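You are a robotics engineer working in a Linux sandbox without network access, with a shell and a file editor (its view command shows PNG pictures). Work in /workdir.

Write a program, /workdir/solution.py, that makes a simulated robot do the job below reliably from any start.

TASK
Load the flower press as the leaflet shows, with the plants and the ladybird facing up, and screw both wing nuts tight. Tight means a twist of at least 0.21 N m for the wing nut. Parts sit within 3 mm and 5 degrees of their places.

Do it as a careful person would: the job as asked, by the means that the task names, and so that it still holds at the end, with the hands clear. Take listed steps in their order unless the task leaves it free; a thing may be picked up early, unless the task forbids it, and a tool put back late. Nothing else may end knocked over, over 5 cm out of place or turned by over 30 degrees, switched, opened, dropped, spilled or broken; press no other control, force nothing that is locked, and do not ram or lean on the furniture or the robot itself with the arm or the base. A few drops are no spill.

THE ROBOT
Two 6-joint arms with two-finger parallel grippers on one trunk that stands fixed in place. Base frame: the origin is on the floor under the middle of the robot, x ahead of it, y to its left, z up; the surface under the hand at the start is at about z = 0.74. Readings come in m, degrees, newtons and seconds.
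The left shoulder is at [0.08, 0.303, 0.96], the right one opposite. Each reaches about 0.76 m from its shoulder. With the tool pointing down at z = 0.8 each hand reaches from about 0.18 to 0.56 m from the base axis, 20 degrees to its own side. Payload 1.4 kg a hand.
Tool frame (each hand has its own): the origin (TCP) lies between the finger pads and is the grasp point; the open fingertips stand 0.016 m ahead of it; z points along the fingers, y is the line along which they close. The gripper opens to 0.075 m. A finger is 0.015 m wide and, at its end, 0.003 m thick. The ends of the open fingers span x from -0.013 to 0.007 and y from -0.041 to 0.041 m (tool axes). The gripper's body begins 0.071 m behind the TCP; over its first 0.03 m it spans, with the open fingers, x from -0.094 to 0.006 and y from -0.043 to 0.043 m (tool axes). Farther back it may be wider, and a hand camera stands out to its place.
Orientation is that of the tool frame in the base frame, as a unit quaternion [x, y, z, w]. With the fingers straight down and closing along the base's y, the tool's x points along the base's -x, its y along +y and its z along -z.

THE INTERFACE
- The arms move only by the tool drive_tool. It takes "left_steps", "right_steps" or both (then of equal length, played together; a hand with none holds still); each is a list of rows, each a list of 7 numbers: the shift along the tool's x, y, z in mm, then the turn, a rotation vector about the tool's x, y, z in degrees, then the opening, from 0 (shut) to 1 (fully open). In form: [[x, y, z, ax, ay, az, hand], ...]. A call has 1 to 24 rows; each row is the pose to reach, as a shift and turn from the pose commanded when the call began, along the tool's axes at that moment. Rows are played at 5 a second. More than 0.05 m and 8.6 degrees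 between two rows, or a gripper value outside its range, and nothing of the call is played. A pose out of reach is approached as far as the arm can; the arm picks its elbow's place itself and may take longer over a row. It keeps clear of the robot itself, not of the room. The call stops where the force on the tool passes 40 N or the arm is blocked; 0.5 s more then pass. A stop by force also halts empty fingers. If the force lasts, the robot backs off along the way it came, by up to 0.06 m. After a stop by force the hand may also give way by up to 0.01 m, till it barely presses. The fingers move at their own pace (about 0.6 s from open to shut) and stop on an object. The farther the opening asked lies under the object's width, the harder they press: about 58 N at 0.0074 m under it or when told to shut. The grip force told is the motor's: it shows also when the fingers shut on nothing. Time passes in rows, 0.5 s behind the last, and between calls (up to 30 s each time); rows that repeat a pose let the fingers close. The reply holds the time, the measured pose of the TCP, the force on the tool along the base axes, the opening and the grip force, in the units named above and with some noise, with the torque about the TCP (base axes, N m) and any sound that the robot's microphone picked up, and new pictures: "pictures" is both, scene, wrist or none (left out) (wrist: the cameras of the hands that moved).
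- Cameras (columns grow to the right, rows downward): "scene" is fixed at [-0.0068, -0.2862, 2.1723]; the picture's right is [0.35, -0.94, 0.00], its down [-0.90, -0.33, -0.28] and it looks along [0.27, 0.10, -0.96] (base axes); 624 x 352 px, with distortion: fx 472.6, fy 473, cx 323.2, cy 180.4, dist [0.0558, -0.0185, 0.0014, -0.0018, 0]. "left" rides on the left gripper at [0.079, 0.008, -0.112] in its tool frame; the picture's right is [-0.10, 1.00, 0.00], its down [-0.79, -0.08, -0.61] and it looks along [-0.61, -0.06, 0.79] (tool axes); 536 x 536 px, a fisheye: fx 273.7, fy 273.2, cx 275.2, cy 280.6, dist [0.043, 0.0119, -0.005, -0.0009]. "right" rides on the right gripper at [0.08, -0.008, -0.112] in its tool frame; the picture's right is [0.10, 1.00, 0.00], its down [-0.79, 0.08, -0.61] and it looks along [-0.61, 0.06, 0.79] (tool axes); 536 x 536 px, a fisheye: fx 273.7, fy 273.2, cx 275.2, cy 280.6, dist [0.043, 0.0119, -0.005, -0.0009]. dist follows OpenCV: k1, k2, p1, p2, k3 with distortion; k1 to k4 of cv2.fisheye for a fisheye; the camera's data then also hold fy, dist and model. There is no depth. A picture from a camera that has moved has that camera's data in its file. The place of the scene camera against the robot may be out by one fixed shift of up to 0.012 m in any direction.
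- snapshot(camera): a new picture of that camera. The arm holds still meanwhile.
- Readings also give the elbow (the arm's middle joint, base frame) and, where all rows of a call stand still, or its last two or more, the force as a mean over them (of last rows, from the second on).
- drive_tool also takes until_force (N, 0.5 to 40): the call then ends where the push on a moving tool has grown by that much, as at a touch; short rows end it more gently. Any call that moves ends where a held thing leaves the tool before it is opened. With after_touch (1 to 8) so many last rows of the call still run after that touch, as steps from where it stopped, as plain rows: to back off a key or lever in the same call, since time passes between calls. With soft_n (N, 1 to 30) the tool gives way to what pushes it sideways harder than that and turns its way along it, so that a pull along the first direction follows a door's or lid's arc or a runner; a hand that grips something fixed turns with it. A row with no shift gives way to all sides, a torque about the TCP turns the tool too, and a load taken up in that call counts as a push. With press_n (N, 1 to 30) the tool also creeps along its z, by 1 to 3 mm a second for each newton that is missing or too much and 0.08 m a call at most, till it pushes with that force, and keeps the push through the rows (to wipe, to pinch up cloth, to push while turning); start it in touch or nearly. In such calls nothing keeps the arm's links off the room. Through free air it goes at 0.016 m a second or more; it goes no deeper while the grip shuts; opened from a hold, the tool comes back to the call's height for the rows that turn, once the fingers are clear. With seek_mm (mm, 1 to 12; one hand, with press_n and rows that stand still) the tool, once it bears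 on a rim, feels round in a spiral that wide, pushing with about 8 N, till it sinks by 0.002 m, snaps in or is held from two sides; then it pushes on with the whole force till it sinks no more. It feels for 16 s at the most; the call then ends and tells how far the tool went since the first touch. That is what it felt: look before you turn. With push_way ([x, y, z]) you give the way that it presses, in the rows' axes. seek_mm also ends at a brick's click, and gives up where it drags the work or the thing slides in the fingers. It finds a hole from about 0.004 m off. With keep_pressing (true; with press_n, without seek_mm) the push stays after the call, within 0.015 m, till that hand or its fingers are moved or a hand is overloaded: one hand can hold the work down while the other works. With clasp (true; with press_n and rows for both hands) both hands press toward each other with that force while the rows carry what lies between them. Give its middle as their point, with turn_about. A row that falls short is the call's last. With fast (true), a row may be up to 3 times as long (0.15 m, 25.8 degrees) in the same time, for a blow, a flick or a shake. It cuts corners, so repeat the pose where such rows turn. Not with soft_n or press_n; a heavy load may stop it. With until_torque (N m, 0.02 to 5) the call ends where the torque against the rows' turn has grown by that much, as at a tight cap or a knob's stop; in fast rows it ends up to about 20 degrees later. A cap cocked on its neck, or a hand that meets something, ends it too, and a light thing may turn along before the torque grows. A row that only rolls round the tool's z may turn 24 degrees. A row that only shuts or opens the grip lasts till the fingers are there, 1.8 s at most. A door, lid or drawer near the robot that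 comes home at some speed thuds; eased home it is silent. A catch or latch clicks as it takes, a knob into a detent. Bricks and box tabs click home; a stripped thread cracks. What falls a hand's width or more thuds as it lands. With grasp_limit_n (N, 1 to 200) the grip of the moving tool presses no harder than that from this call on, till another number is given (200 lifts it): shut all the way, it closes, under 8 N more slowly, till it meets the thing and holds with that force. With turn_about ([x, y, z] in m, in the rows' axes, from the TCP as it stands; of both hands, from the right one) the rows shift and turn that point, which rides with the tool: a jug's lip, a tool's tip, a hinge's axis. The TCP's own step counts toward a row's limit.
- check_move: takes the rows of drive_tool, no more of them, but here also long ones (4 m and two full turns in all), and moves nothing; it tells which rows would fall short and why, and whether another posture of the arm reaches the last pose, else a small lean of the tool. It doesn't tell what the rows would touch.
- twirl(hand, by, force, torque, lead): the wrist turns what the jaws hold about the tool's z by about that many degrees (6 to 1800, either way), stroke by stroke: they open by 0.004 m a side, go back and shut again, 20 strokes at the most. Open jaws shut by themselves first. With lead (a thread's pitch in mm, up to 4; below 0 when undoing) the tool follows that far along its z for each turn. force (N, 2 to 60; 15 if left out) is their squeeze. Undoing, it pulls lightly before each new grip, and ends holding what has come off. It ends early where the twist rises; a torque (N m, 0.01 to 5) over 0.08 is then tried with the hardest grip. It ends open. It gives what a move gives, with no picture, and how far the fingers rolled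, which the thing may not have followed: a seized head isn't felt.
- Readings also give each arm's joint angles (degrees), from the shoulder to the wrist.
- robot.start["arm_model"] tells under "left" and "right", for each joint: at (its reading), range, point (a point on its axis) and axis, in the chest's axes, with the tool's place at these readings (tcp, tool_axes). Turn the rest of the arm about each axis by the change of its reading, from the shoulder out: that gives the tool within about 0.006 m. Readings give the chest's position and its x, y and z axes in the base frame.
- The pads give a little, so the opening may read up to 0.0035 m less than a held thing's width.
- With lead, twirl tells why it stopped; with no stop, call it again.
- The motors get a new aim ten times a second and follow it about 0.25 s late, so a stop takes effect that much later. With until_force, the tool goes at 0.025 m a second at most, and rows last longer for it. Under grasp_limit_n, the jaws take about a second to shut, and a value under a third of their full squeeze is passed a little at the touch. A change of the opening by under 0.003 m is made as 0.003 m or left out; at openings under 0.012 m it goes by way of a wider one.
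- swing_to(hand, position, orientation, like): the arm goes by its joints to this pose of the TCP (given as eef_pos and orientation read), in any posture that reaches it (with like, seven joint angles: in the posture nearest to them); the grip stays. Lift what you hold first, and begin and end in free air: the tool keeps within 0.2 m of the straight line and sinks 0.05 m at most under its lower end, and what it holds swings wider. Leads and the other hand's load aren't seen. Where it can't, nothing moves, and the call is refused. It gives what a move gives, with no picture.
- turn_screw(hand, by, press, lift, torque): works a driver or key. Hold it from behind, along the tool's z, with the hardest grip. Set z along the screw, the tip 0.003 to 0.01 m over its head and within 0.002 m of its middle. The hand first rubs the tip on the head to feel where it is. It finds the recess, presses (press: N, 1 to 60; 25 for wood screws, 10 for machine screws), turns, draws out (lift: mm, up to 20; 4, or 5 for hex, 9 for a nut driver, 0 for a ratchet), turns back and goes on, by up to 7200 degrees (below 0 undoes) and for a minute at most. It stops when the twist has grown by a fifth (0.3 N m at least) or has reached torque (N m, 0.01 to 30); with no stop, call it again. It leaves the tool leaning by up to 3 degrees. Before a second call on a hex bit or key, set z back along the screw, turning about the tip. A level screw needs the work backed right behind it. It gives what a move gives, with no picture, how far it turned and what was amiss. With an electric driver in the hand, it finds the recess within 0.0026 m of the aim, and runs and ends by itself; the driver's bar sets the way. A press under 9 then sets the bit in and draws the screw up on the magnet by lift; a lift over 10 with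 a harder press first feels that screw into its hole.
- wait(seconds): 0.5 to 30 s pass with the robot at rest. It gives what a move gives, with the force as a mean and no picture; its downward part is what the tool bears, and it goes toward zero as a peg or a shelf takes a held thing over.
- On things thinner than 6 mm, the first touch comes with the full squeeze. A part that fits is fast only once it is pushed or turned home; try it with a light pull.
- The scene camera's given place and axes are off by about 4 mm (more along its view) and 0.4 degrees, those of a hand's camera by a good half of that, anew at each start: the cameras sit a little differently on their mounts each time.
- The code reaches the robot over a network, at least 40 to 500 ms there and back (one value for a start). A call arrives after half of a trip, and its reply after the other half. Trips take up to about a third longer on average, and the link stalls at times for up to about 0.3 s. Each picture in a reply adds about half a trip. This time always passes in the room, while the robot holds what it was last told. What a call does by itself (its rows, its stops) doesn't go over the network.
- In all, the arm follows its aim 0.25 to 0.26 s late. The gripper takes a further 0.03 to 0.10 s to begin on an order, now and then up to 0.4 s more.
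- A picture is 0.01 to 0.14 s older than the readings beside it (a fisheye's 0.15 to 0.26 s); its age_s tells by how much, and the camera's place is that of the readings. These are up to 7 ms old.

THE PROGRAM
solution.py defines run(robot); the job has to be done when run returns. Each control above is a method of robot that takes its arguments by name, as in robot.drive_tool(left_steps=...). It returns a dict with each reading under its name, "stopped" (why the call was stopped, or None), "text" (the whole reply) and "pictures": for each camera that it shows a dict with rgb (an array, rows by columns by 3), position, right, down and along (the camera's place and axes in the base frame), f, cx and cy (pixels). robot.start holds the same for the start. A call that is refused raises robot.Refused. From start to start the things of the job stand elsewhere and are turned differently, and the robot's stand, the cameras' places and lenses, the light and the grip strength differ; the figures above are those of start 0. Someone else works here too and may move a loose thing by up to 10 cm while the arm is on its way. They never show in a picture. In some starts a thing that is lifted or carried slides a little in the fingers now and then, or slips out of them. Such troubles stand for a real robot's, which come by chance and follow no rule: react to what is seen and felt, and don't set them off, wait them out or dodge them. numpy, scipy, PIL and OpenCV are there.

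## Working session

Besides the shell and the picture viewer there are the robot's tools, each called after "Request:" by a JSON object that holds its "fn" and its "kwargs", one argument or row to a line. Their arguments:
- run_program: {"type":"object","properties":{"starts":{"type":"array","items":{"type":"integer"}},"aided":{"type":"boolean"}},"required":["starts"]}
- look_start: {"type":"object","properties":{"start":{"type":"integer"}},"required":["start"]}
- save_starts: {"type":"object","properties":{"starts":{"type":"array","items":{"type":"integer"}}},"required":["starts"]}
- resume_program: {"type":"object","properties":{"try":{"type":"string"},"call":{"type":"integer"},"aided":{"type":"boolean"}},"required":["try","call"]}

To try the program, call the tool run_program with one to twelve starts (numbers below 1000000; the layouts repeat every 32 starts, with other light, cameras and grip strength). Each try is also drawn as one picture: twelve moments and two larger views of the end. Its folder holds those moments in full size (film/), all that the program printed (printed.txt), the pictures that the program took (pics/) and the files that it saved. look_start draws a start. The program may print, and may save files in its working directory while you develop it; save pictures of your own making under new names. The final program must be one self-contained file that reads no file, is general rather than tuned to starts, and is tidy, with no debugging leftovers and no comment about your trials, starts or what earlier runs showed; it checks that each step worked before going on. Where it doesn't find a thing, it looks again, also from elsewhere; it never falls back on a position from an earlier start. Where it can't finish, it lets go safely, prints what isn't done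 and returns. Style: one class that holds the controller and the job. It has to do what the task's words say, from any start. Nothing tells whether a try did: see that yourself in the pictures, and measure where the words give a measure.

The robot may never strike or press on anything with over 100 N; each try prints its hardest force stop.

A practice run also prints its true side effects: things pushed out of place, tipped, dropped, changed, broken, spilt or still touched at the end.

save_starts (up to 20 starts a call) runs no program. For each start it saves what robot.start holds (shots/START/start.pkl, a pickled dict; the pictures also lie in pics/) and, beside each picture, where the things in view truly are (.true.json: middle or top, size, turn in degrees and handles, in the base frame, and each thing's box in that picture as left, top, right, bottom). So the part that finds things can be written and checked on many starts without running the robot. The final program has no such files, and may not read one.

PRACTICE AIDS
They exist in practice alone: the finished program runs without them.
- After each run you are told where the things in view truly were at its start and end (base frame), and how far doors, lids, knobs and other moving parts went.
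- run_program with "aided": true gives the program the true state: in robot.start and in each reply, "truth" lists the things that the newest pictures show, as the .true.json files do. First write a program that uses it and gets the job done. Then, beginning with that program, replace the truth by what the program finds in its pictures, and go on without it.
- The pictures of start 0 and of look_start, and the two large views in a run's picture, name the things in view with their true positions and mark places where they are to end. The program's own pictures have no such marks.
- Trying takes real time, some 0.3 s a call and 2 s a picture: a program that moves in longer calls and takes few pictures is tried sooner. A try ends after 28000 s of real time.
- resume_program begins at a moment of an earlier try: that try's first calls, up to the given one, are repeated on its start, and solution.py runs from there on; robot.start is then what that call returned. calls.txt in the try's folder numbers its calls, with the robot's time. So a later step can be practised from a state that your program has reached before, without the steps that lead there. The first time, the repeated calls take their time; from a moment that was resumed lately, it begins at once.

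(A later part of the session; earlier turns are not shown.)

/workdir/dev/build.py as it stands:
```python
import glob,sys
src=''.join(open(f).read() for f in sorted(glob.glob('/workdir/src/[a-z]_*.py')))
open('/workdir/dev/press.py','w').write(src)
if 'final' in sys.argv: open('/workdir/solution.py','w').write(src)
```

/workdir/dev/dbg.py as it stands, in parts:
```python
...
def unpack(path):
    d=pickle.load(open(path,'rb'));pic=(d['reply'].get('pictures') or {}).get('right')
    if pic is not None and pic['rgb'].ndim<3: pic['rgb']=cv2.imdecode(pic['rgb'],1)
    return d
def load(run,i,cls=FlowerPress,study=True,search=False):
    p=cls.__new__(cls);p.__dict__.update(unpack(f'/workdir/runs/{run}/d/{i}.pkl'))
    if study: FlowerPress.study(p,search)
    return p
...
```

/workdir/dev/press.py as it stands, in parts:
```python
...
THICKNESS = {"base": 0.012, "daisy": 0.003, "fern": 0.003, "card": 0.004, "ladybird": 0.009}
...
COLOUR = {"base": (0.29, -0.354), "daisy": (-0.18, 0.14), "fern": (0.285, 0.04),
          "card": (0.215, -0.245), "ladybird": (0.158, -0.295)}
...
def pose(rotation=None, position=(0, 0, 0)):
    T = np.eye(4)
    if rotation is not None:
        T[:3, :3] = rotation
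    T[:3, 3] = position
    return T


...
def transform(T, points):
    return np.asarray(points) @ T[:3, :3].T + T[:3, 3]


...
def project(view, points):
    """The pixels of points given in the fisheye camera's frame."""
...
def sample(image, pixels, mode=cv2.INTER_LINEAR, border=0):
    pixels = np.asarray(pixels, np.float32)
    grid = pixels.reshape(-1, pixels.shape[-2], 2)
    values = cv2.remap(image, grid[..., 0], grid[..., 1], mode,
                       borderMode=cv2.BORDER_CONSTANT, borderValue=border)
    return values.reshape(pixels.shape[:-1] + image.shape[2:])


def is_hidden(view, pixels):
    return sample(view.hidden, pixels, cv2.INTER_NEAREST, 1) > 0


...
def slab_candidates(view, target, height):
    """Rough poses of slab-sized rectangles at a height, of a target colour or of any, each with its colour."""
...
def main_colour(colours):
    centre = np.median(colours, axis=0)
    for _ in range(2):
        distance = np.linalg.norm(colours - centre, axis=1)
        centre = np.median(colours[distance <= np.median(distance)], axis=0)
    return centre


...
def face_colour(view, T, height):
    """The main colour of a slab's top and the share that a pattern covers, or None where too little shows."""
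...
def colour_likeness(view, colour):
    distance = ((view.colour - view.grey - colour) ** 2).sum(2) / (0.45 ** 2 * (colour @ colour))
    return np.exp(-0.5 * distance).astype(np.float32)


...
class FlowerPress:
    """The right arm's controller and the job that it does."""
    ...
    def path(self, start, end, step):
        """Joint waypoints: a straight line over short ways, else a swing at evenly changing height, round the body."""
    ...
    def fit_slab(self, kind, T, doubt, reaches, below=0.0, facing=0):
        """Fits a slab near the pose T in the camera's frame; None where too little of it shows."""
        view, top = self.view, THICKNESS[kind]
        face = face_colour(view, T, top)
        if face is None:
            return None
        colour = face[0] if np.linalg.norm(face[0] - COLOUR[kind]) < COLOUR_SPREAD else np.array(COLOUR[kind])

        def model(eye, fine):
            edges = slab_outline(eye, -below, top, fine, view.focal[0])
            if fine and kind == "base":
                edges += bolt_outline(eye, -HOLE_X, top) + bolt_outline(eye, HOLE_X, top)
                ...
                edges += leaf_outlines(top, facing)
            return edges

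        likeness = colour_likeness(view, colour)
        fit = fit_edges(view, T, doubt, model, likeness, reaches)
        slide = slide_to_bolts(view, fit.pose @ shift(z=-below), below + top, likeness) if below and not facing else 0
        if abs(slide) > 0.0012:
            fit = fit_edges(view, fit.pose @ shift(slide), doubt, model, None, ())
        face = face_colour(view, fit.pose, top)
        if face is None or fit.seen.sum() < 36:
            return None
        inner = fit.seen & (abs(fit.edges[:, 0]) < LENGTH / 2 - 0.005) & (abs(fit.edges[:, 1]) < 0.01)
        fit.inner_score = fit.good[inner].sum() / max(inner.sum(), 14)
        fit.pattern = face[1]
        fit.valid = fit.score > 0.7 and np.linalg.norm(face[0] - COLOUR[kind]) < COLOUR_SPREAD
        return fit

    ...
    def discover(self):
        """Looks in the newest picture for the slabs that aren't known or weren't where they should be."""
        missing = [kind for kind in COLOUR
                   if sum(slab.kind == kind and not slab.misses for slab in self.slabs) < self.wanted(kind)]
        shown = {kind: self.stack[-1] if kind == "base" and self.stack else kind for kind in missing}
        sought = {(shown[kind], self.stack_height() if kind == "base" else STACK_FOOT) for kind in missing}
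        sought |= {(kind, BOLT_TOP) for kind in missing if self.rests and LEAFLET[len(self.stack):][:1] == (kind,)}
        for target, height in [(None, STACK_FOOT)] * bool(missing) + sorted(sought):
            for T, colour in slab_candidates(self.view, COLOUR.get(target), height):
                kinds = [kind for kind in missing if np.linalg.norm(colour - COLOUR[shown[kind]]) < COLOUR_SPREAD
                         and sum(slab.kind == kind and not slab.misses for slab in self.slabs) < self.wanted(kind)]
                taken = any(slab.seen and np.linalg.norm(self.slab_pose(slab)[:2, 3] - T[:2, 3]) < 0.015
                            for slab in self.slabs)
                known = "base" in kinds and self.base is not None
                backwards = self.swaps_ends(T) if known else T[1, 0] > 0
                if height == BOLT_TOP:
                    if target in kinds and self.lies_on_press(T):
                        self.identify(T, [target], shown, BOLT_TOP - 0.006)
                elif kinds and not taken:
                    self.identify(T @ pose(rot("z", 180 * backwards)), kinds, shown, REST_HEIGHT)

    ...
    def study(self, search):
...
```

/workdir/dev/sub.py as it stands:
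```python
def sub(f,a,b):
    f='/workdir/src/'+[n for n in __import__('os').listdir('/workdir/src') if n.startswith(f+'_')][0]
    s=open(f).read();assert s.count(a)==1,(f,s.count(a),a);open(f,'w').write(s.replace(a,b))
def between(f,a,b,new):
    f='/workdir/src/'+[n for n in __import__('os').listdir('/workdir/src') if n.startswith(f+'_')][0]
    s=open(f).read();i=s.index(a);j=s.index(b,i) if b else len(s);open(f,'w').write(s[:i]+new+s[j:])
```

View /workdir/view/a.jpg

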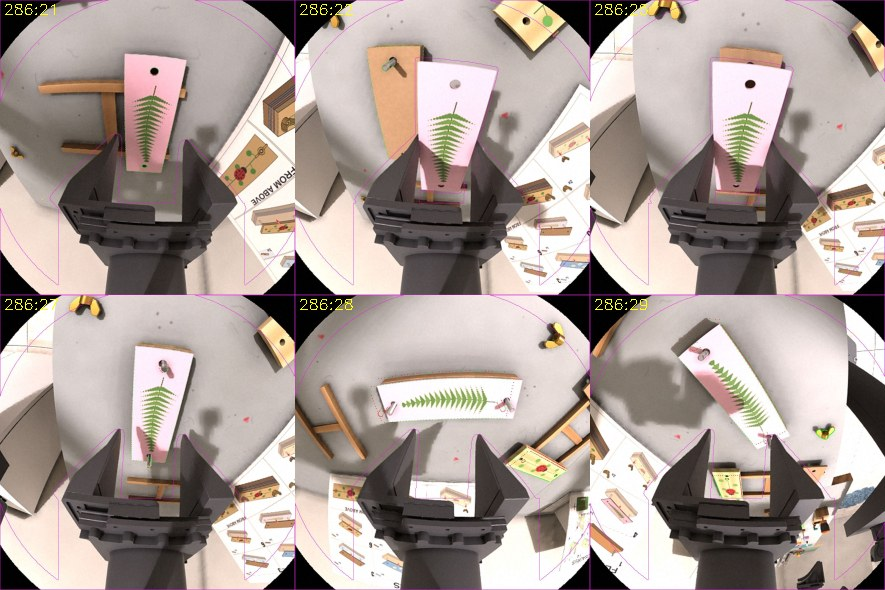

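```bash
cd /workdir; grep -n "COLOUR\|def " src/b_vision.py | head -80; sed -n '/^def make_view/,/^def slab_outline/p' src/b_vision.py | head -150
```

```text
3:def project(view, points):
12:def sample(image, pixels, mode=cv2.INTER_LINEAR, border=0):
20:def is_hidden(view, pixels):
24:def hide(view, corners, margin):
33:def make_view(picture, mount, opening):
52:def plan_view(view, height, centre, size, pitch):
62:def table_grey(view, fallback):
75:def slab_candidates(view, target, height):
108:def main_colour(colours):
116:def straight_edge(a, b, outward, count, sigma):
123:def round_edge(centre, radius, angles, sigma):
128:def slab_outline(eye, bottom, top, fine, focal):
157:def hole_outlines(top):
161:def leaf_outlines(top, facing):
167:def bolt_outline(eye, x, bottom):
183:def slide_to_bolts(view, T, top, likeness):
194:def find_edges(view, T, edges, reach, likeness):
226:def fit_edges(view, prior, doubt, model, likeness, reaches):
253:def face_colour(view, T, height):
266:def colour_likeness(view, colour):
271:def mark_brass(view):
282:def nut_outline(eye, fine=True):
287:    def flatten(points):
308:def nut_rests():
321:def nut_match(view, T, slide=False):
327:    def draw(offset):
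347:def ray(view, pixel):
356:def fit_nut(view, T, doubt, reaches=(4, 3)):
365:def brass_spots(view, level):
371:    def on_plane(pixel):
390:def in_plain_sight(view, point):
396:def lying_nut(view, spot):
414:def pose_doubt(turn, move):
418:def slab_points(count, margin=0.0):
424:def hand_points(opening, count=9):
438:def box_distance(box, points):
451:def body_gap(T):
def make_view(picture, mount, opening):
    """A picture with its colours and with the pixels that the hand itself covers."""
    rgb = np.asarray(picture["rgb"], np.float32)
    smooth = np.log(cv2.GaussianBlur(rgb, (0, 0), 1.0) + 6)
    view = SimpleNamespace(
        focal=np.array([picture["f"], picture["fy"]]), centre=np.array([picture["cx"], picture["cy"]]),
        dist=np.array(picture["dist"]), image=cv2.GaussianBlur(rgb, (0, 0), 0.6),
        colour=np.ascontiguousarray(smooth[..., ::2] - smooth[..., 1:2]))
    rows, columns = np.mgrid[:rgb.shape[0], :rgb.shape[1]]
    across, down = (columns - view.centre[0]) / view.focal[0], (rows - view.centre[1]) / view.focal[1]
    view.hidden = ((np.hypot(across, down) > 1.067) | ((down > 0.32) & (abs(across) < 0.62))).astype(np.uint8)
    finger = np.array([(0.001, 0, 0.016), (-0.008, 0, 0.016), (0.001, 0.004, 0.016), (0.006, 0, -0.005),
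                       (-0.085, 0, -0.066), (0.006, 0, -0.066), (0.006, 0.028, -0.066),
                       (0.006, 0.022, -0.045), (0.006, 0.008, -0.01)]) + [0, opening / 2, 0]
    for side in (-1, 1):
        hide(view, transform(inverse(mount), finger * [1, side, 1]), 5)
    return view


def plan_view(view, height, centre, size, pitch):
    """The picture laid out on a level plane: grid points, their pixels, and which are seen."""
    xs, ys = (c + np.arange(-s / 2, s / 2, pitch) for c, s in zip(centre, size))
    points = np.dstack([*np.meshgrid(xs, ys), np.full((len(ys), len(xs)), height)])
    pixels = project(view, transform(inverse(view.camera), points))
    rays = points - view.camera[:3, 3]
    steep = np.hypot(rays[..., 0], rays[..., 1]) < -2.2 * rays[..., 2]
    return points, pixels, steep & ~is_hidden(view, pixels)


def table_grey(view, fallback):
    """The table's colour in this picture: the commonest colour that is nearly grey."""
    _, pixels, seen = plan_view(view, TABLE, (0.5, -0.3), (0.5, 0.7), 0.005)
    colours = sample(view.colour, pixels)[seen]
    grey = np.array(fallback, float)
    for reach in (0.16, 0.1, 0.06):
        near = np.linalg.norm(colours - grey, axis=1) < reach
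        if near.sum() < 100:
            break
        grey = np.median(colours[near], axis=0)
    return grey


def slab_candidates(view, target, height):
    """Rough poses of slab-sized rectangles at a height, of a target colour or of any, each with its colour."""
    pitch = 0.003
    points, pixels, seen = plan_view(view, TABLE + height, (0.48, -0.29), (0.72, 0.96), pitch)
    colours = sample(view.colour, pixels) - view.grey
    coloured = np.linalg.norm(colours, axis=2) > 0.12
    if target is not None:
        coloured &= np.linalg.norm(colours - target, axis=2) < 0.11
    coloured = coloured.astype(np.float32)
    coloured = cv2.morphologyEx(coloured, cv2.MORPH_CLOSE, np.ones((3, 3), np.uint8))
    signed = ((2 * coloured - 1) * seen).astype(np.float32)
    xs, ys = np.meshgrid(*[np.arange(-35, 36) * pitch] * 2)
    angles = np.arange(-180, 0, 5)
    scores = []
    for angle in angles:
        c, s = np.cos(np.radians(angle)), np.sin(np.radians(angle))
        outside = np.maximum(abs(c * xs + s * ys) - LENGTH / 2, abs(c * ys - s * xs) - WIDTH / 2)
        inner, rim = outside < -0.003, (outside > 0.005) & (outside < 0.016)
        kernel = (inner / inner.sum() - rim / rim.sum()) / 2
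        scores.append(cv2.filter2D(signed, -1, kernel.astype(np.float32), borderType=cv2.BORDER_CONSTANT))
    best, which = np.max(scores, axis=0), np.argmax(scores, axis=0)
    found = []
    while best.max() > 0.4 and len(found) < 8:
        at = np.unravel_index(best.argmax(), best.shape)
        T = pose(rot("z", angles[which[at]]), (*points[at][:2], TABLE))
        local = abs(transform(inverse(T), points))
        inner = (local[..., 0] < LENGTH / 2 - 0.008) & (local[..., 1] < WIDTH / 2 - 0.005) & seen
        best[(local[..., 0] < 0.1) & (local[..., 1] < 0.03)] = 0
        if inner.sum() > 100:
            found.append((T, main_colour(colours[inner])))
    return found


def main_colour(colours):
    centre = np.median(colours, axis=0)
    for _ in range(2):
        distance = np.linalg.norm(colours - centre, axis=1)
        centre = np.median(colours[distance <= np.median(distance)], axis=0)
    return centre


def straight_edge(a, b, outward, count, sigma):
    a, b = np.array(a, float), np.array(b, float)
    share = (np.arange(count)[:, None] + 0.5) / count
    along = (b - a) / np.linalg.norm(b - a)
    return np.c_[a + share * (b - a), np.tile([*along, *outward, sigma], (count, 1))]


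def round_edge(centre, radius, angles, sigma):
    c, s, zero = np.cos(angles), np.sin(angles), 0 * angles
    return np.c_[centre + radius * np.c_[c, s, zero], -s, c, zero, c, s, zero, zero + sigma]


def slab_outline(eye, bottom, top, fine, focal):
```

```bash
cd /workdir; cat dev/dbg.py | head -220; grep -n "COLOUR" src/*.py | grep -v "^src/c_control\|^src/b_vision"
```

```text
import sys,pickle,os;sys.path.insert(0,'/workdir/dev')
from press import *
import press
np.set_printoptions(precision=2,suppress=True,linewidth=190,floatmode='fixed',sign=' ')
_f=None
def say(*a):
    global _f
    _f=_f or open('log.txt','w')
    print(*a,file=_f,flush=True)
def show(T): return '(%.1f %.1f %.1f | h%.2f rx%.2f ry%.2f)'%(*(T[:3,3]*1e3),heading(T),np.degrees(np.arcsin(T[2,1])),-np.degrees(np.arcsin(T[2,0])))
def shown(T): return '(%.1f %.1f %.1f | h%.1f tilt %.1f roll %.1f)'%(*(T[:3,3]*1e3),heading(T),tilt(T),np.degrees(np.arcsin(T[2,0])))
def draw(view,rgb,fits,scale=2):
    im=cv2.resize(np.asarray(rgb)[:,:,::-1],None,fx=scale,fy=scale,interpolation=cv2.INTER_CUBIC).copy()
    cs,_=cv2.findContours(cv2.resize(view.hidden,None,fx=scale,fy=scale,interpolation=0),cv2.RETR_LIST,1);cv2.drawContours(im,cs,-1,(255,0,255),1)
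    for f in fits:
        for u,g,s in zip(project(view,transform(f.pose,f.edges[:,:3])),f.good,f.seen):
            if s: cv2.circle(im,tuple(np.round((u+.5)*scale-.5).astype(int)),1,(0,255,0) if g else (0,0,255),-1)
    return im
TRACE={'pick_nut','put_nut_down','load_sheet','carry_sheet','sits_on_press','pick_sheet','thread_sheet','start_nut','has_caught','seat_nut','tighten','run_down','return_to_nut','move_press','put_away','turn_nut','resume_command','fasten','read_facing','check_press','survey'}
class Dbg(FlowerPress):
    n=0;calls=0;verbose=False
    def take_reply(s,r):
        super().take_reply(r);s.calls+=1
        snd=[l for l in r['text'].split('\n') if 'sound' in l or 'heard' in l]+[l[55:] for l in r['text'].split('\n') if 'out of reach' in l]
        if s.verbose or r['stopped'] or snd: say('  call',s.calls,'t',r['time'],'tool',show(s.tool()@pose(DOWN)),'w',r['right_width'],'F',r['right_contact_force'],r['right_ft_torque'][2],(r['stopped'] or '')[:70],snd or '')
    def take_view(s):
        pre={k:v for k,v in s.__dict__.items() if k not in('robot','view')}
        os.makedirs('d',exist_ok=True);s.n+=1
        r=dict(s.reply);pic=dict(r['pictures']['right']);pic['rgb']=cv2.imencode('.webp',np.asarray(pic['rgb']),[cv2.IMWRITE_WEBP_QUALITY,101])[1].ravel();r['pictures']={'right':pic};pre['reply']=r
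        pickle.dump(pre,open(f'd/{s.n}.pkl','wb'))
        for b in s.slabs+list(s.fitted.values()): b.fit=None
        super().take_view()
    def inhand(s,n):
        T=s.mount()@n.in_camera;q=transform(T,[0,0,WING_GRIP])*1e3;return 'hand %.1f %.1f s%.0f'%(q[0],q[2],swing_of(T))
    def gap_to_bolt(s,nut):
        d=super().gap_to_bolt(nut);say('   GAP',s.n,'%.1f'%(1e3*d),s.inhand(nut),*true_nuts(s.reply));return d
    def pick_sheet(s,sheet,grip):
        say('   pick',sheet.kind,show(s.slab_pose(sheet)),'flat' if sheet.flat else 'ASLANT','along %.0f lean %.0f'%(1e3*grip[0,3],np.degrees(np.arcsin(grip[2,0]))));return super().pick_sheet(sheet,grip)
    def slide_sheet(s,sheet,push):
        say('   slide',sheet.kind,show(s.slab_pose(sheet)),'flat' if sheet.flat else 'ASLANT','by',1e3*(push.end-push.start)[:2,3],push.opening,push.press);return super().slide_sheet(sheet,push)
    drops=();lose=False;drag=()
    def run_down(s,nut):
        if s.lose:
            s.lose=False;s.let_go(STROKE_OPENING);say('   LOSE');return False
        return super().run_down(nut)
    def travel(s,T,*a,**k):
        key=(len(s.stack),len(s.fitted))
        if s.held is not None and key in s.drops and np.linalg.norm((T-s.tool())[:2,3])>.1:
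            s.drops.remove(key);q=s.joints;u=s.rng.uniform(.1,1.25);U=s.tool(q+u*(s.joints_for(T)-q));U[2,3]=TABLE+.085
            if s.margin(U)>1:
                super().travel(U);s.set_grip(s.reply['right_width']+.006);s.set_grip(0);say('   DROP',key,'%.2f'%u,show(U));return False
        return super().travel(T,*a,**k)
    def gauge_nut(s,nut):
        a=s.inhand(nut);super().gauge_nut(nut);say('   GAUGE',s.n,a,'->',s.inhand(nut))
    def lower_onto(s,T,*a,**k):
        super().lower_onto(T,*a,**k);say('   low lean %.0f miss %.1f %.1f %.1f'%(np.degrees(np.arcsin(T[2,0])),*1e3*(s.tool()-T)[:3,3]),s.inhand(s.held) if s.held is not None and s.held.kind=='nut' else '')
    def read_twist(s,nut):
        t=super().read_twist(nut);say('   twist %.2f Fz %.0f h %.1f z %.1f'%(t,s.reply['right_contact_force'][2],heading(s.tool()),1e3*s.tool()[2,3]));return t
    def study(s,search):
        super().study(search)
        L=s.slabs+[n for n in s.nuts if search and n.seen]+([s.held] if s.held is not None else [])+list(s.fitted.values())
        fits=[b.fit for b in L if getattr(b,'fit',None) is not None]
        fits+=[f.sheet for f in fits if hasattr(f,'sheet')]
        cv2.imwrite(f'd/{s.n}.jpg',draw(s.view,s.reply['pictures']['right']['rgb'],fits),[1,80])
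        ex=''
        if s.base is not None:
            B=s.slab_pose(s.base);ex='B %.0f %.0f %.0f'%(*B[:2,3]*1e3,heading(B))
            for n in [s.held]+list(s.fitted.values()):
                if n is not None and n.kind=='nut' and n.seen and hasattr(n,'side'):
                    W=s.camera()@n.fit.pose;d=(W[:3,3]-s.on_bolt(n.side,0)[:3,3])*1e3
                    if np.linalg.norm(W[:3,3]-s.tool()[:3,3])<.06: ex+=' n-b %.1f %.1f %.1f tilt %.0f'%(*d,tilt(W))+(' miss %.1f %.1f %.1f'%tuple(1e3*(s.tool()[:3,3]-s.nut_grip(n.pose,0 if n.pose[:2,1]@s.tool()[:2,0]<0 else 180,SCREW_LEAN)[:3,3])) if n is not s.held else '')
        say('PIC',s.n,'c',s.calls,'t%.0f'%s.reply['time'],' '.join('%s:%s%s'%(b.kind[:4],str(b.seen)[0],'(%.2f,%.0f)'%(b.fit.score,getattr(b.fit,'surprise',100*getattr(b.fit,'match',-.01))) if getattr(b,'fit',None) is not None else '') for b in L if b.seen is not None or b is s.base),ex,*true_nuts(s.reply))
    def __getattribute__(s,n):
        f=object.__getattribute__(s,n)
        if n in TRACE:
            def g(*a,**k):
                n in('turn_nut','seat_nut','put_nut_down','sits_on_press','has_caught','pick_sheet','thread_sheet') or say('>',n,s.calls,*[shown(x.pose) if n=='pick_nut' and x is a[0] else getattr(x,'kind',x if isinstance(x,(str,int,float)) else '') for x in a]);r=f(*a,**k)
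                say('<',n,s.calls,r if not isinstance(r,SimpleNamespace) else {k:(show(v) if isinstance(v,np.ndarray) and v.shape==(4,4) else v) for k,v in r.__dict__.items()});return r
            return g
        return f
    def report(s):
        for b in s.nuts: say('    nut',shown(b.pose),b.sure,b.misses)
        for b in s.slabs: say('   ',b.kind,show(s.slab_pose(b)))
        say('   off',s.state[OFFSET],'sag',s.state[SAG],'play',s.state[PLAY],'\n   mount',s.state[MOUNT]*[57.3,57.3,57.3,1e3,1e3,1e3],'+-',np.sqrt(np.diag(s.covariance))[MOUNT]*[57.3,57.3,57.3,1e3,1e3,1e3],'shift',s.state[SHIFT]*1e3,'yield %.1f'%s.state[YIELD],'lag',s.lag[0],s.lag[1])
def flat(x,y,z,yaw,pitch=0,roll=0): return pose(rot('z',yaw)@rot('y',pitch)@rot('x',roll)@DOWN,(x,y,z))
def unpack(path):
    d=pickle.load(open(path,'rb'));pic=(d['reply'].get('pictures') or {}).get('right')
    if pic is not None and pic['rgb'].ndim<3: pic['rgb']=cv2.imdecode(pic['rgb'],1)
    return d
def load(run,i,cls=FlowerPress,study=True,search=False):
    p=cls.__new__(cls);p.__dict__.update(unpack(f'/workdir/runs/{run}/d/{i}.pkl'))
    if study: FlowerPress.study(p,search)
    return p
def plan(p,T,z,size,pitch):
    xs,ys=(np.arange(-s/2,s/2,pitch) for s in size)
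    P=transform(T,np.dstack([*np.meshgrid(xs,-ys),np.full((len(ys),len(xs)),z)]))
    return sample(np.ascontiguousarray(p.reply['pictures']['right']['rgb'][:,:,::-1]),project(p.view,transform(inverse(p.view.camera),P)),cv2.INTER_CUBIC)
def restore(robot,path):
    p=Dbg(robot) if 'right' in (robot.start.get('pictures') or {}) else Dbg.__new__(Dbg)
    p.__dict__.update(unpack(path));p.robot=robot
    return p
def dump(p,name='end.pkl'):
    pickle.dump({k:v for k,v in p.__dict__.items() if k not in('robot','view')},open(name,'wb'))
def left_to(robot,point,bearing,dist=.09,z=.805,up=1):
    zz=np.array([np.cos(np.radians(bearing)),np.sin(np.radians(bearing)),0.]);zz=zz*np.cos(.2)+[0,0,-np.sin(.2)]
    y=np.array([0,0,up*1.]);y-=zz*(y@zz);y/=np.linalg.norm(y);x=np.cross(y,zz)
    q=Rotation.from_matrix(np.array([x,y,zz]).T).as_quat();P=np.array([*point[:2],z])-dist*zz*[1,1,0]
    r=robot.swing_to(hand='left',position=[*map(float,P+[0,0,.06])],orientation=[*map(float,q)])
    return robot.swing_to(hand='left',position=[*map(float,P)],orientation=[*map(float,q)])
_k=[0]
def side(robot,point,tag=''):
    pic=robot.snapshot(camera='left')['pictures']['left'];_k[0]+=1
    C=pose(np.array([pic['right'],pic['down'],pic['along']]).T,pic['position'])
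    v=SimpleNamespace(focal=np.array([pic['f'],pic['fy']]),centre=np.array([pic['cx'],pic['cy']]),dist=np.array(pic['dist']))
    d=np.array(point)-C[:3,3];d[2]=0;d/=np.linalg.norm(d);r=np.cross(d,[0,0,1])
    a,b=np.meshgrid(np.arange(-180,180)*2e-4,np.arange(180,-180,-1)*2e-4)
    P=np.array(point)+a[...,None]*r+b[...,None]*[0,0,1]
    im=sample(np.ascontiguousarray(pic['rgb'][:,:,::-1]),project(v,transform(inverse(C),P)),cv2.INTER_CUBIC)
    cv2.putText(im,'%d %s'%(_k[0],tag),(4,16),0,.5,(0,255,255),1);cv2.imwrite('side%02d.png'%_k[0],im);cv2.imwrite('sidefull.png',pic['rgb'][:,:,::-1])
def true_nuts(reply,base=[None]):
    L=reply.get('truth') or []
    for t in L:
        if t['name']=='flower press base': base[0]=t
    out=[]
    if base[0] is None: return out
    b=base[0];B=pose(rot('z',b['yaw']),(*b['centre'][:2],TABLE))
    for t in L:
        if t['name']=='wing nut':
            c=np.array(t['centre']);bolts=transform(B,[(-HOLE_X,0,BOLT_TOP),(HOLE_X,0,BOLT_TOP)]);k=np.linalg.norm(bolts-c,axis=1).argmin()
            if np.linalg.norm(bolts[k]-c)<.06 and t['foot_top_z'][0]>.7775: out.append('TRUE dxy %s foot %.0f top %.0f yaw %s tilt %s b%s'%((c-bolts[k])[:2]*1e3,1e3*(t['foot_top_z'][0]-.785),1e3*(t['foot_top_z'][1]-.785),t['yaw'],t.get('tilt'),b["yaw"]))
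    return out
def loads(p):
    q=p.joints;c=backward(p.command);r=p.reply;T=forward(q)
    def fn(x):
        U=forward(x);return np.r_[U[:3,3],Rotation.from_matrix(U[:3,:3]@T[:3,:3].T).as_rotvec()]
    J=jacobian(fn,q,1e-4)[1]*57.2958
    F=r.get('right_mean force') or r['right_contact_force']
    return '     d %s tau %s F %s M %s'%(c-q if c is not None else None,-J.T@np.r_[F,r['right_ft_torque']],np.array(F),np.array(r['right_ft_torque']))
def resumed(robot,run,i,search=True):
    p=restore(robot,f'/workdir/runs/{run}/d/{i}.pkl');p.robot=robot;p.n-=1
    for k,v in dict(facing=0,fitted={},leaflet_foot=np.inf,adrift=False,stroke_miss=np.zeros(3),tight_press=TIGHT_PRESS,twists=[]).items(): p.__dict__.setdefault(k,v)
    p.study(search);return p

def whole(robot,sheets=(),nuts=(),lose=(),drag=()):
    import traceback,time,json
    p=Dbg(robot);t0=time.time();layout=-1
    P=np.array([t['centre'][:2] for t in robot.start.get('truth') or [] if t['name'] in('flower press base','daisy blotter','fern blotter','ladybird board')])
    if len(P): layout=int(np.argmin([np.linalg.norm(P[:,None]-np.array(L),axis=2).min(1).sum() for L in json.load(open('/workdir/dev/layouts.json'))]))
    say('cwd',os.getcwd(),'layout',layout);p.rng=np.random.default_rng(int(np.asarray(robot.start['pictures']['right']['rgb']).sum()))
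    if layout in sheets:
        p.drops=[(k,0) for k in range(5)];Dbg.read_facing=lambda s:(_ for _ in ()).throw(RuntimeError('sheets only'))
    if layout in nuts: p.drops=[(5,0),(5,0),(5,1),(5,1)]
    p.lose=layout in lose;p.drag=[60,130] if layout in drag else []
    try: p.run()
    except Exception:
        say(traceback.format_exc());print(traceback.format_exc()[-400:])
    p.report();dump(p);print(len(p.stack),p.calls,p.n,'%.0f s'%(time.time()-t0))
src/a_geometry.py:30:COLOUR = {"base": (0.29, -0.354), "daisy": (-0.18, 0.14), "fern": (0.285, 0.04),
src/a_geometry.py:32:COLOUR_SPREAD = 0.17
src/d_survey.py:53:            return all(sum(slab.kind == kind for slab in self.slabs) >= self.wanted(kind) for kind in COLOUR)
```

```bash
cd /workdir; sed -n 180,282p src/b_vision.py; sed -n 28,34p src/a_geometry.py; cat src/d_survey.py
```

```text
    return edges


def slide_to_bolts(view, T, top, likeness):
    """How far along its length a press at T must slide for its bolts to cover what isn't of the top sheet's colour."""
    eye, slides = inverse(T)[:3, 3], np.arange(-20, 21) * 0.0005
    edges = np.concatenate(bolt_outline(eye, -HOLE_X, top) + bolt_outline(eye, HOLE_X, top) + hole_outlines(top))
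    points = edges[:, :3] + slides[:, None, None] * [1, 0, 0]
    inner, outer = (project(view, transform(T, points + step * edges[:, 6:9])) for step in (-0.0015, 0.0015))
    seen = ~is_hidden(view, inner) & ~is_hidden(view, outer)
    contrast = ((sample(likeness, outer) - sample(likeness, inner)) * seen).sum(1)
    return slides[contrast.argmax()] if contrast.max() > max(contrast[20] + 1.5, 5) else 0


def find_edges(view, T, edges, reach, likeness):
    """Looks across each model edge for the nearest strong edge: its pixel, normal and weight."""
    points = transform(T, edges[:, :3])
    pixels = project(view, points)
    along = project(view, transform(T, edges[:, :3] + 1e-4 * edges[:, 3:6])) - pixels
    along /= np.linalg.norm(along, axis=1, keepdims=True) + 1e-12
    normal = along[:, ::-1] * [-1, 1]
    outward = project(view, transform(T, edges[:, :3] + 1e-4 * edges[:, 6:9])) - pixels
    normal *= np.where((outward * normal).sum(1) < 0, -1, 1)[:, None]
    step = 0.25 if likeness is None else 0.5
    offsets = np.arange(-reach, reach + 0.01, step)
    probes = pixels[:, None] + offsets[None, :, None] * normal[:, None]
    if likeness is None:
        change = sum(side * sample(view.image, probes + (0.6 * side * normal + k * along)[:, None], cv2.INTER_CUBIC)
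                     for side in (-1, 1) for k in (-0.5, 0.5)) / 2
        light = change.mean(2, keepdims=True)
        strength = np.linalg.norm(0.5 * light + 2 * (change - light), axis=2)
    else:
        strength = 20 * sum(-np.sign(k) * sample(likeness, probes + (k * normal)[:, None])
                            for k in (-2.5, -1, 1, 2.5))
    hidden = is_hidden(view, probes)
    peak = np.zeros(strength.shape, bool)
    peak[:, 1:-1] = (strength[:, 1:-1] >= strength[:, :-2]) & (strength[:, 1:-1] > strength[:, 2:])
    merit = np.where(peak & ~hidden, strength, 0) * np.exp(-0.5 * (offsets / (0.8 * reach)) ** 2)
    rows, k = np.arange(len(edges)), np.clip(merit.argmax(1), 1, len(offsets) - 2)
    before, at, after = strength[rows, k - 1], strength[rows, k], strength[rows, k + 1]
    offset = offsets[k] + step * np.clip((before - after) / np.minimum(2 * (before - 2 * at + after), -1e-6), -0.5, 0.5)
    seen = ~hidden[:, len(offsets) // 2] & (points[:, 2] > 0)
    weight = np.where(seen & (merit[rows, k] > 0), at * at / (at * at + 36), 0)
    return pixels + offset[:, None] * normal, normal, weight, seen


def fit_edges(view, prior, doubt, model, likeness, reaches):
    """Fits a body's pose in the camera's frame to its edges, first by colour, then finely.

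    doubt is the covariance of the prior pose, model gives the edges as seen from an eye.
    """
    T, trust = prior.copy(), np.linalg.inv(doubt)
    for reach, fine in [(reach, False) for reach in reaches] + [(2.5, True), (2, True), (1.5, True)]:
        edges = np.concatenate(model(inverse(T)[:3, 3], fine))
        found, normal, weight, seen = find_edges(view, T, edges, reach, None if fine else likeness)
        sigma = edges[:, 9] if fine else np.ones(len(edges))
        for scale in (3, 3, 1.5, 1.5, 1.5):
            points = transform(T, edges[:, :3])
            pixels = project(view, points)
            slope = np.stack([((project(view, points + 1e-5 * axis) - pixels) * normal).sum(1) / 1e-5
                              for axis in T[:3, :3].T], axis=1)
            J = np.c_[np.cross(edges[:, :3], slope), slope]
            error = ((found - pixels) * normal).sum(1)
            width = scale * (sigma if fine else max(0.7, reach / 5))
            weighted = J.T * (weight / (1 + (error / width) ** 2) / (2 * sigma) ** 2)
            information = weighted @ J
            T = T @ twist(np.linalg.solve(information + trust, weighted @ error - trust @ untwist(inverse(prior) @ T)))
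    good = (weight > 0.3) & (abs(error) < np.maximum(0.7, sigma))
    expected = seen & ((weight > 0.3) | (sigma < 1.5))
    return SimpleNamespace(pose=T, information=information, edges=edges, good=good, seen=seen,
                           score=good.sum() / max(expected.sum(), 0.7 * seen.sum(), 1))


def face_colour(view, T, height):
    """The main colour of a slab's top and the share that a pattern covers, or None where too little shows."""
    xs, ys = np.meshgrid(np.linspace(-0.075, 0.075, 31), np.linspace(-0.022, 0.022, 9))
    points = transform(T, np.dstack([xs, ys, np.full(xs.shape, height)]))
    pixels = project(view, points)
    seen = ~is_hidden(view, pixels) & (points[..., 2] > 0)
    if seen.sum() < 40:
        return None
    colours = sample(view.colour, pixels)[seen] - view.grey
    colour = main_colour(colours)
    return colour, (abs(colours[:, 0] - colour[0]) > 0.25).mean()


def colour_likeness(view, colour):
    distance = ((view.colour - view.grey - colour) ** 2).sum(2) / (0.45 ** 2 * (colour @ colour))
    return np.exp(-0.5 * distance).astype(np.float32)


def mark_brass(view):
    """Adds to a view how much each pixel looks like brass, whether dull or washed out by glare."""
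    red, blue = np.moveaxis(view.colour - view.grey, 2, 0)
    hue = red / np.maximum(-blue, 0.1)
    dull = np.clip((-blue - 0.28) / 0.27, 0, 1) * np.clip((0.27 - abs(hue - 0.32)) / 0.12, 0, 1)
    r, g, b = np.moveaxis(view.image, 2, 0)
    glare = np.clip((r - 225) / 15, 0, 1) * np.clip((g - b - 8) / 12, 0, 1) * np.clip((0.5 * (g - b) - (r - g)) / 6, 0, 1)
    view.brass = np.maximum(dull, glare).astype(np.float32)
    view.brass_border, view.shown_border = np.pad(view.brass, 200), np.pad(1 - view.hidden, 200)


def nut_outline(eye, fine=True):
          (0.46, -0.08, 0.30, 30, 10), (0.36, -0.28, 0.30, 70, 0), (0.36, -0.32, 0.30, -70, 0))
# Colours as (log R/G, log B/G) against the grey table.
COLOUR = {"base": (0.29, -0.354), "daisy": (-0.18, 0.14), "fern": (0.285, 0.04),
          "card": (0.215, -0.245), "ladybird": (0.158, -0.295)}
COLOUR_SPREAD = 0.17
# The round leaves printed on the ladybird board, with the ladybird's head toward -x.
LEAVES, LEAF_RADIUS = [(-0.04827 + 0.01986 * k, -0.0141 * (-1) ** k) for k in range(6)], 0.0056
    def watch_pose(self, point, distance, turn=0.0, lean=0.0):
        """A reachable tool pose from which a point shows well clear of the fingers, or None."""
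        for farther, extra, swing in itertools.product((0, 0.04, 0.08), (0, 10, 20, 30, 40), (0, 30, -30)):
            sight = transform(self.mount(), (distance + farther) * rot("x", 22)[:, 2])
            R = rot("z", bearing(point) + turn + swing) @ rot("y", -lean - extra) @ DOWN
            T = pose(R, np.asarray(point) - R @ sight)
            if self.margin(T) > 6 and T[2, 3] > TABLE + 0.08 and self.clearance(T, FULL_OPENING, []) > 0:
                return T
        return None

    def park_left_hand(self):
        if self.reply["left_eef_pos"][1] < 0.3:
            self.take_reply(self.robot.swing_to(hand="left", position=[0.3, 0.36, 0.98], orientation=[0, 1, 0, 0]))

    def watch(self, x, y, distance=0.3, turn=0.0, lean=0.0):
        T = self.watch_pose((x, y, TABLE), distance, turn, lean)
        if T is not None:
            self.travel(T)
            self.look(search=True)

    def search(self, found, *likely):
        """Looks at likely places from several sides, then all over the table, until found() gives something."""
        views = [(*place, distance, turn, 0) for distance, turn in ((0.24, 0), (0.28, 60), (0.28, -60)) for place in likely]
        places = sorted((self.slab_pose(slab)[:2, 3] for slab in self.slabs), key=lambda place: -place[0] - place[1])
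        views += [(*place, 0.28, 0, 0) for place in places[::2]]
        closer = [(x, y, 0.24, turn, 0) for x, turn in ((0.3, 0), (0.45, 40), (0.6, -20)) for y in (-0.55, -0.3, -0.05)]
        for view in (*views, *SURVEY, *closer):
            if found():
                break
            self.watch(*view)
        return found()

    def outline_parts(self):
        """Notes where parts have lain: the table surely reaches that far, and the leaflet stands behind them all."""
        parts = [transform(self.slab_pose(slab), slab_points(2)) for slab in self.slabs]
        parts += [transform(nut.pose, NUT_POINTS) for nut in self.nuts if nut.sure]
        points = np.vstack([np.concatenate(parts)[:, :2], *self.table_corners])
        self.table_corners = points.min(0), points.max(0)
        self.leaflet_foot = points[:, 0].max() + 0.03

    def watch_stretched(self):
        """Looks at the farthest slab with the elbow as straight as can be, which shows the arm's shift."""
        point = max((self.slab_pose(slab)[:3, 3] for slab in self.slabs), key=reach_of)
        views = [self.watch_pose(point, distance, 0, lean) for distance in (0.24, 0.27, 0.3) for lean in (-10, -5)]
        views = [T for T in views if T is not None]
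        if views:
            self.travel(min(views, key=lambda T: self.joints_for(T)[2]))
            self.look(search=True)

    def survey(self):
        """Finds the parts, and from them the racks."""
        def all_slabs():
            return all(sum(slab.kind == kind for slab in self.slabs) >= self.wanted(kind) for kind in COLOUR)

        for view in SURVEY[:4]:
            self.watch(*view)
        self.find_slabs("base")
        self.outline_parts()
        self.watch_stretched()
        self.search(lambda: all_slabs() and sum(nut.sure and not nut.misses for nut in self.nuts) >= 2)
        self.outline_parts()
        self.rests = [self.slab_pose(slab) for slab in self.slabs if slab.height > TABLE + REST_HEIGHT / 2]

    def on_table(self, points, room):
        """Whether points lie so far within the parts' outline, and so surely on the table."""
        (low, high), points = self.table_corners, np.asarray(points)[..., :2]
        return ((points > low + room) & (points < high - room)).all()

    def find_press(self, turn=0.0):
        """Looks at the press from close by, and searches for it if it isn't there."""
        near = self.slab_pose(self.base)[:2, 3]
        self.watch(*near, 0.2, turn)
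        if not self.search(lambda: self.base.seen, near):
            raise RuntimeError("the press can't be found")

    def find_slabs(self, kind, *likely):
        slabs = self.search(lambda: [slab for slab in self.slabs if slab.kind == kind and slab.misses < 2], *likely)
        if not slabs:
            raise RuntimeError("the %s can't be found" % NAMES[kind])
        return slabs
```

```bash
cd /workdir; cat > dev/x1.py <<'E'
import sys;sys.path.insert(0,'/workdir/dev')
from dbg import *
import press
orig=press.face_colour
def spy(view,T,height):
    r=orig(view,T,height)
    if r is not None:
        pts=np.array([(x,y,height) for x in np.linspace(-.06,.06,25) for y in np.linspace(-.02,.02,9)])
        px=project(view,transform(T,pts));ok=~is_hidden(view,px)
        rgb=sample(view.image,px)[ok]
        print('    col',r[0],'rgb pct',np.percentile(rgb,[50,80],axis=0).round(),'grey',view.grey)
    return r
press.face_colour=spy
for i in (21,27,28,29):
    print(i);p=load('052_start286',i)
E
python dev/x1.py 2>&1 | tr -d '\n' | sed 's/    col/\n col/g' | cut -c1-200 | head -50
```

```text
21
 col [ 0.28  0.08] rgb pct [[ 194.00  142.00  142.00] [ 245.00  175.00  185.00]] grey [ 0.07 -0.05]
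 col [ 0.28  0.08] rgb pct [[ 184.00  136.00  132.00] [ 238.00  170.00  179.00]] grey [ 0.07 -0.05]27
 col [ 0.02  0.08] rgb pct [[ 247.00  224.00  221.00] [ 255.00  237.00  250.00]] grey [ 0.05 -0.02]
 col [ 0.02  0.08] rgb pct [[ 247.00  227.00  221.00] [ 255.00  237.00  250.00]] grey [ 0.05 -0.02]28
 col [-0.05  0.03] rgb pct [[ 254.00  251.00  253.00] [ 255.00  254.00  255.00]] grey [ 0.05 -0.02]
 col [-0.05  0.03] rgb pct [[ 254.00  250.00  253.00] [ 255.00  254.00  255.00]] grey [ 0.05 -0.02]
 col [-0.00 -0.31] rgb pct [[ 253.00  237.00  166.00] [ 254.00  252.00  189.00]] grey [ 0.05 -0.02]
 col [-0.03 -0.28] rgb pct [[ 252.00  238.00  165.00] [ 254.00  250.00  182.00]] grey [ 0.05 -0.02]29
 col [-0.05  0.02] rgb pct [[ 249.00  237.00  224.00] [ 254.00  253.00  254.00]] grey [ 0.05 -0.02]
 col [-0.04  0.02] rgb pct [[ 246.00  235.00  217.00] [ 254.00  253.00  254.00]] grey [ 0.05 -0.02]
 col [ 0.00 -0.31] rgb pct [[ 252.00  236.00  164.00] [ 254.00  248.00  181.00]] grey [ 0.05 -0.02]
 col [-0.03 -0.28] rgb pct [[ 251.00  235.00  165.00] [ 255.00  247.00  180.00]] grey [ 0.05 -0.02]
```

```bash
cd /workdir; python dev/cs.py "052s286:1,2,3,12,15,20,23,30,31,34,38,43" 4 0,0,536,536 0.6 raw
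```

```text
(no output)
```

View /workdir/view/a.jpg

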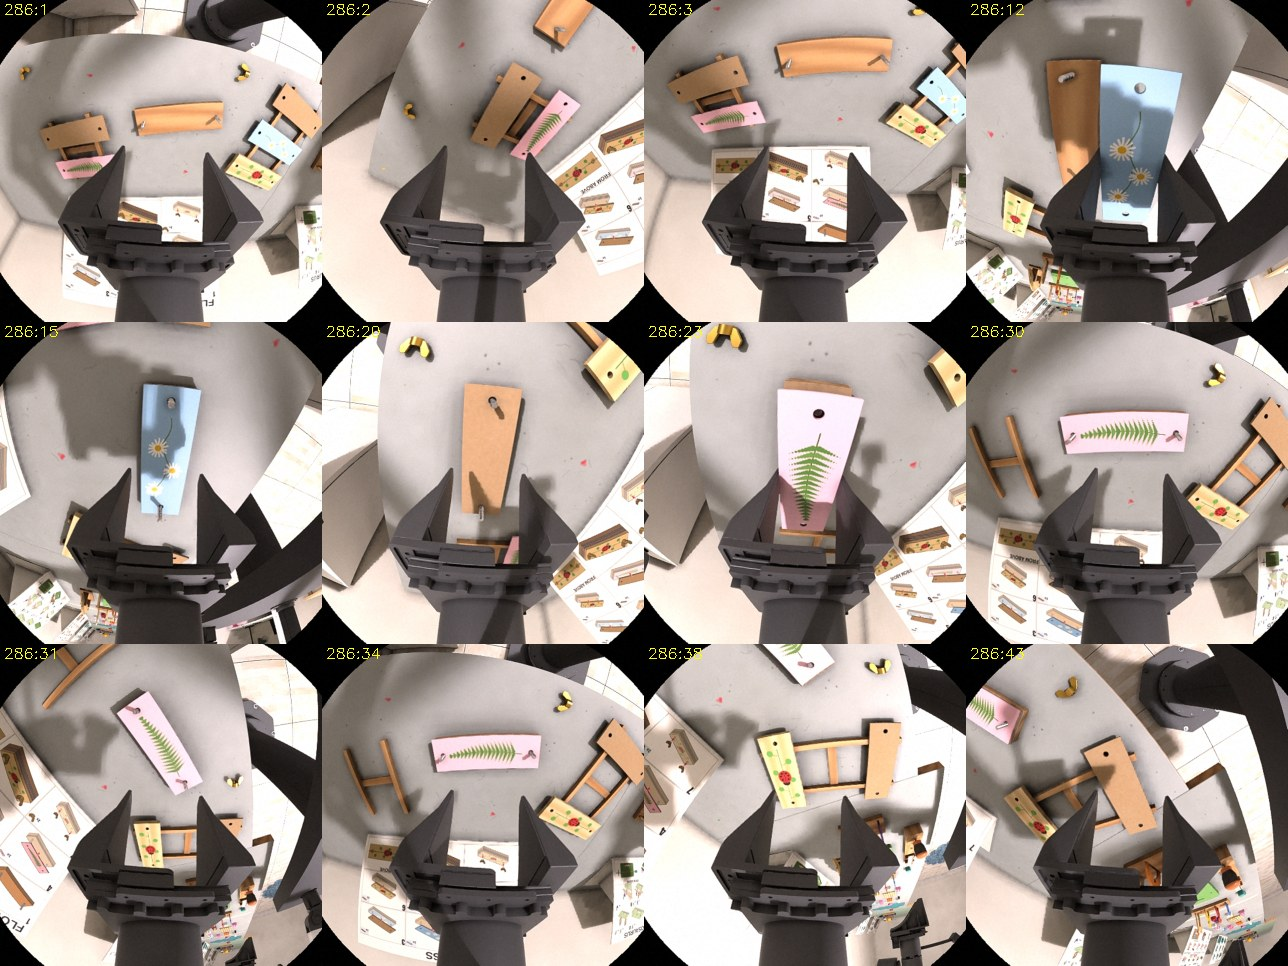

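```bash
cd /workdir; cp dev/press.py dev/press_old.py; grep -n "view.colour\|\.colour\b\|face_colour\|colour_likeness\|slab_candidates" src/*.py; cat > dev/e1.py <<'E'
import sys;sys.path.insert(0,'/workdir/dev')
from sub import *
sub('b','''    smooth = np.log(cv2.GaussianBlur(rgb, (0, 0), 1.0) + 6)
''','''    smooth = cv2.GaussianBlur(rgb, (0, 0), 1.0)
    light = np.log(smooth + 6)
''')
sub('b','''        colour=np.ascontiguousarray(smooth[..., ::2] - smooth[..., 1:2]))
''','''        light=light, colour=light[..., ::2] - light[..., 1:2], clipped=np.clip((smooth - 240) / 10, 0, 1), restored={})
    view.white = view.clipped.min(2)
''')
sub('b','''def plan_view(''','''def colours_for(view, kind):
    """The picture's colours against the table; what overexposure has clipped is filled in to suit a kind of slab."""
    if kind in COLOUR and kind not in view.restored:
        level = view.light - np.insert(COLOUR[kind] + view.grey, 1, 0).astype(np.float32)
        light = view.light + view.clipped * (level.max(2, keepdims=True) - level)
        view.restored[kind] = light[..., ::2] - light[..., 1:2]
    return view.restored.get(kind, view.colour) - view.grey.astype(np.float32)


def plan_view(''')
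sub('b','''def slab_candidates(view, target, height):
    """Rough poses of slab-sized rectangles at a height, of a target colour or of any, each with its colour."""''','''def slab_candidates(view, kind, height):
    """Rough poses of slab-sized rectangles at a height, of a kind's colour or of any, each with its colour."""''')
sub('b','''    colours = sample(view.colour, pixels) - view.grey
    coloured = np.linalg.norm(colours, axis=2) > 0.12
    if target is not None:
        coloured &= np.linalg.norm(colours - target, axis=2) < 0.11
''','''    seen &= sample(view.white, pixels) < 0.5
    colours = sample(colours_for(view, kind), pixels)
    coloured = np.linalg.norm(colours, axis=2) > 0.12
    if kind is not None:
        coloured &= np.linalg.norm(colours - COLOUR[kind], axis=2) < 0.11
''')
sub('b','''def face_colour(view, T, height):''','''def face_colour(view, T, kind):''')
sub('b','''np.full(xs.shape, height)]))
    pixels = project(view, points)
    seen = ~is_hidden(view, pixels) & (points[..., 2] > 0)''','''np.full(xs.shape, THICKNESS[kind])]))
    pixels = project(view, points)
    seen = ~is_hidden(view, pixels) & (points[..., 2] > 0)''')
sub('b','''    colours = sample(view.colour, pixels)[seen] - view.grey
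    colour = main_colour(colours)''','''    colours = sample(colours_for(view, kind), pixels)[seen]
    colour = main_colour(colours)''')
sub('b','''def colour_likeness(view, colour):
    distance = ((view.colour - view.grey - colour) ** 2).sum(2) / (0.45 ** 2 * (colour @ colour))
    return np.exp(-0.5 * distance).astype(np.float32)''','''def colour_likeness(view, kind, colour):
    """How much each pixel looks like a slab of this kind and colour; plain white may or may not be one."""
    distance = ((colours_for(view, kind) - colour) ** 2).sum(2) / (0.45 ** 2 * (colour @ colour))
    return (np.exp(-0.5 * distance) * (1 - view.white / 2)).astype(np.float32)''')
sub('c','face = face_colour(view, T, top)','face = face_colour(view, T, kind)')
sub('c','face = face_colour(view, fit.pose, top)','face = face_colour(view, fit.pose, kind)')
sub('c','colour_likeness(view, colour)','colour_likeness(view, kind, colour)')
sub('c','slab_candidates(self.view, COLOUR.get(target), height)','slab_candidates(self.view, target, height)')
E
python dev/e1.py; python dev/build.py; sed -n 12,20p src/b_vision.py
cat > dev/x2.py <<'E'
import sys;sys.path.insert(0,'/workdir/dev')
from dbg import *
import press,press_old,time,glob,random
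from multiprocessing import Pool
cv2.setNumThreads(1)
def one(a):
    run,i=a;out=[]
    for m in (press_old,press):
        p=m.FlowerPress.__new__(m.FlowerPress);p.__dict__.update(unpack(f'/workdir/runs/{run}/d/{i}.pkl'))
        t=time.time();p.study(False);p.discover()
        r={}
        for b in p.slabs:
            if b.seen is not None: r[(b.kind,b.slot)]=(b.seen,b.fit.score,b.fit.pose[:3,3])
        if p.held is not None and p.held.kind!='nut': r['held']=(p.held.seen,p.held.fit.score if p.held.fit else 0,p.held.in_camera[:3,3])
        out.append((r,time.time()-t))
    (a,ta),(b,tb)=out;d=[]
    for k in {*a,*b}:
        x,y=a.get(k,(None,0,np.zeros(3))),b.get(k,(None,0,np.zeros(3)))
        if bool(x[0])!=bool(y[0]) or (x[0] and np.linalg.norm(x[2]-y[2])>.0015): d.append('%s %s%.2f>%s%.2f d%.1f'%(k if k=='held' else k[0][:4],str(x[0])[0],x[1],str(y[0])[0],y[1],min(99,1e3*np.linalg.norm(x[2]-y[2]))))
    return run,i,d,ta,tb
if __name__=='__main__':
    L=[(f.split('/')[3],int(f.split('/')[-1][:-4])) for pat in sys.argv[2:] for f in glob.glob(f'/workdir/runs/{pat}/d/*.pkl')]
    random.seed(1);random.shuffle(L);L=sorted(L[:int(sys.argv[1])]);A=B=0
    with Pool(2) as P:
        for run,i,d,ta,tb in P.imap(one,L):
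            A+=ta;B+=tb
            if d: print(run,i,*d,flush=True)
    print(len(L),A,B)
E
OMP_NUM_THREADS=1 python dev/x2.py 100 052_start286
```

```text
src/b_vision.py:65:    colours = sample(view.colour, pixels)[seen]
src/b_vision.py:75:def slab_candidates(view, target, height):
src/b_vision.py:79:    colours = sample(view.colour, pixels) - view.grey
src/b_vision.py:253:def face_colour(view, T, height):
src/b_vision.py:261:    colours = sample(view.colour, pixels)[seen] - view.grey
src/b_vision.py:266:def colour_likeness(view, colour):
src/b_vision.py:267:    distance = ((view.colour - view.grey - colour) ** 2).sum(2) / (0.45 ** 2 * (colour @ colour))
src/b_vision.py:273:    red, blue = np.moveaxis(view.colour - view.grey, 2, 0)
src/c_control.py:304:        face = face_colour(view, T, top)
src/c_control.py:321:        likeness = colour_likeness(view, colour)
src/c_control.py:326:        face = face_colour(view, fit.pose, top)
src/c_control.py:399:            for T, colour in slab_candidates(self.view, COLOUR.get(target), height):
def sample(image, pixels, mode=cv2.INTER_LINEAR, border=0):
    pixels = np.asarray(pixels, np.float32)
    grid = pixels.reshape(-1, pixels.shape[-2], 2)
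    values = cv2.remap(image, grid[..., 0], grid[..., 1], mode,
                       borderMode=cv2.BORDER_CONSTANT, borderValue=border)
    return values.reshape(pixels.shape[:-1] + image.shape[2:])


def is_hidden(view, pixels):
052_start286 1 lady T0.90>T0.96 d3.2
052_start286 4 lady F0.61>T0.72 d2.0
052_start286 5 lady N0.00>T0.99 d99.0
052_start286 12 lady F0.72>T0.72 d0.0
052_start286 16 fern F1.00>T1.00 d0.0
052_start286 22 held F0.00>T0.95 d1.1
052_start286 23 held F0.00>T0.95 d1.2
052_start286 24 held F0.00>T0.95 d1.1
052_start286 25 held F0.00>T0.95 d1.2
052_start286 26 held F0.00>T0.92 d1.1
052_start286 27 base F1.00>T1.00 d0.0
052_start286 28 lady F0.47>T0.89 d5.3 base F0.83>T1.00 d10.6
052_start286 29 base F0.85>T1.00 d11.3 lady N0.00>T0.98 d99.0
052_start286 30 fern N0.00>T0.97 d99.0
052_start286 31 fern N0.00>T0.96 d99.0
052_start286 32 fern N0.00>T0.95 d99.0
052_start286 34 fern N0.00>T0.97 d99.0
052_start286 35 fern N0.00>T0.95 d99.0
052_start286 36 base N0.00>T0.83 d99.0
052_start286 37 fern N0.00>T0.95 d99.0
052_start286 38 lady F0.96>T0.97 d0.3 base F0.70>T1.00 d8.2
052_start286 39 fern N0.00>T0.98 d99.0
052_start286 40 fern N0.00>T0.99 d99.0
052_start286 42 lady F0.96>T0.95 d0.0
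052_start286 44 fern N0.00>T0.99 d99.0
052_start286 45 fern N0.00>T0.94 d99.0
052_start286 49 lady F0.98>T0.97 d0.0
49 34.877577781677246 33.901341676712036
```

```bash
cd /workdir; OMP_NUM_THREADS=1 timeout 560 python dev/x2.py 700 '050_*' '052_start29*' '052_start3*' '049_*' '04[5-8]_*' 2>&1 | tail -60
```

```text
700 176.33172512054443 215.50341534614563
```

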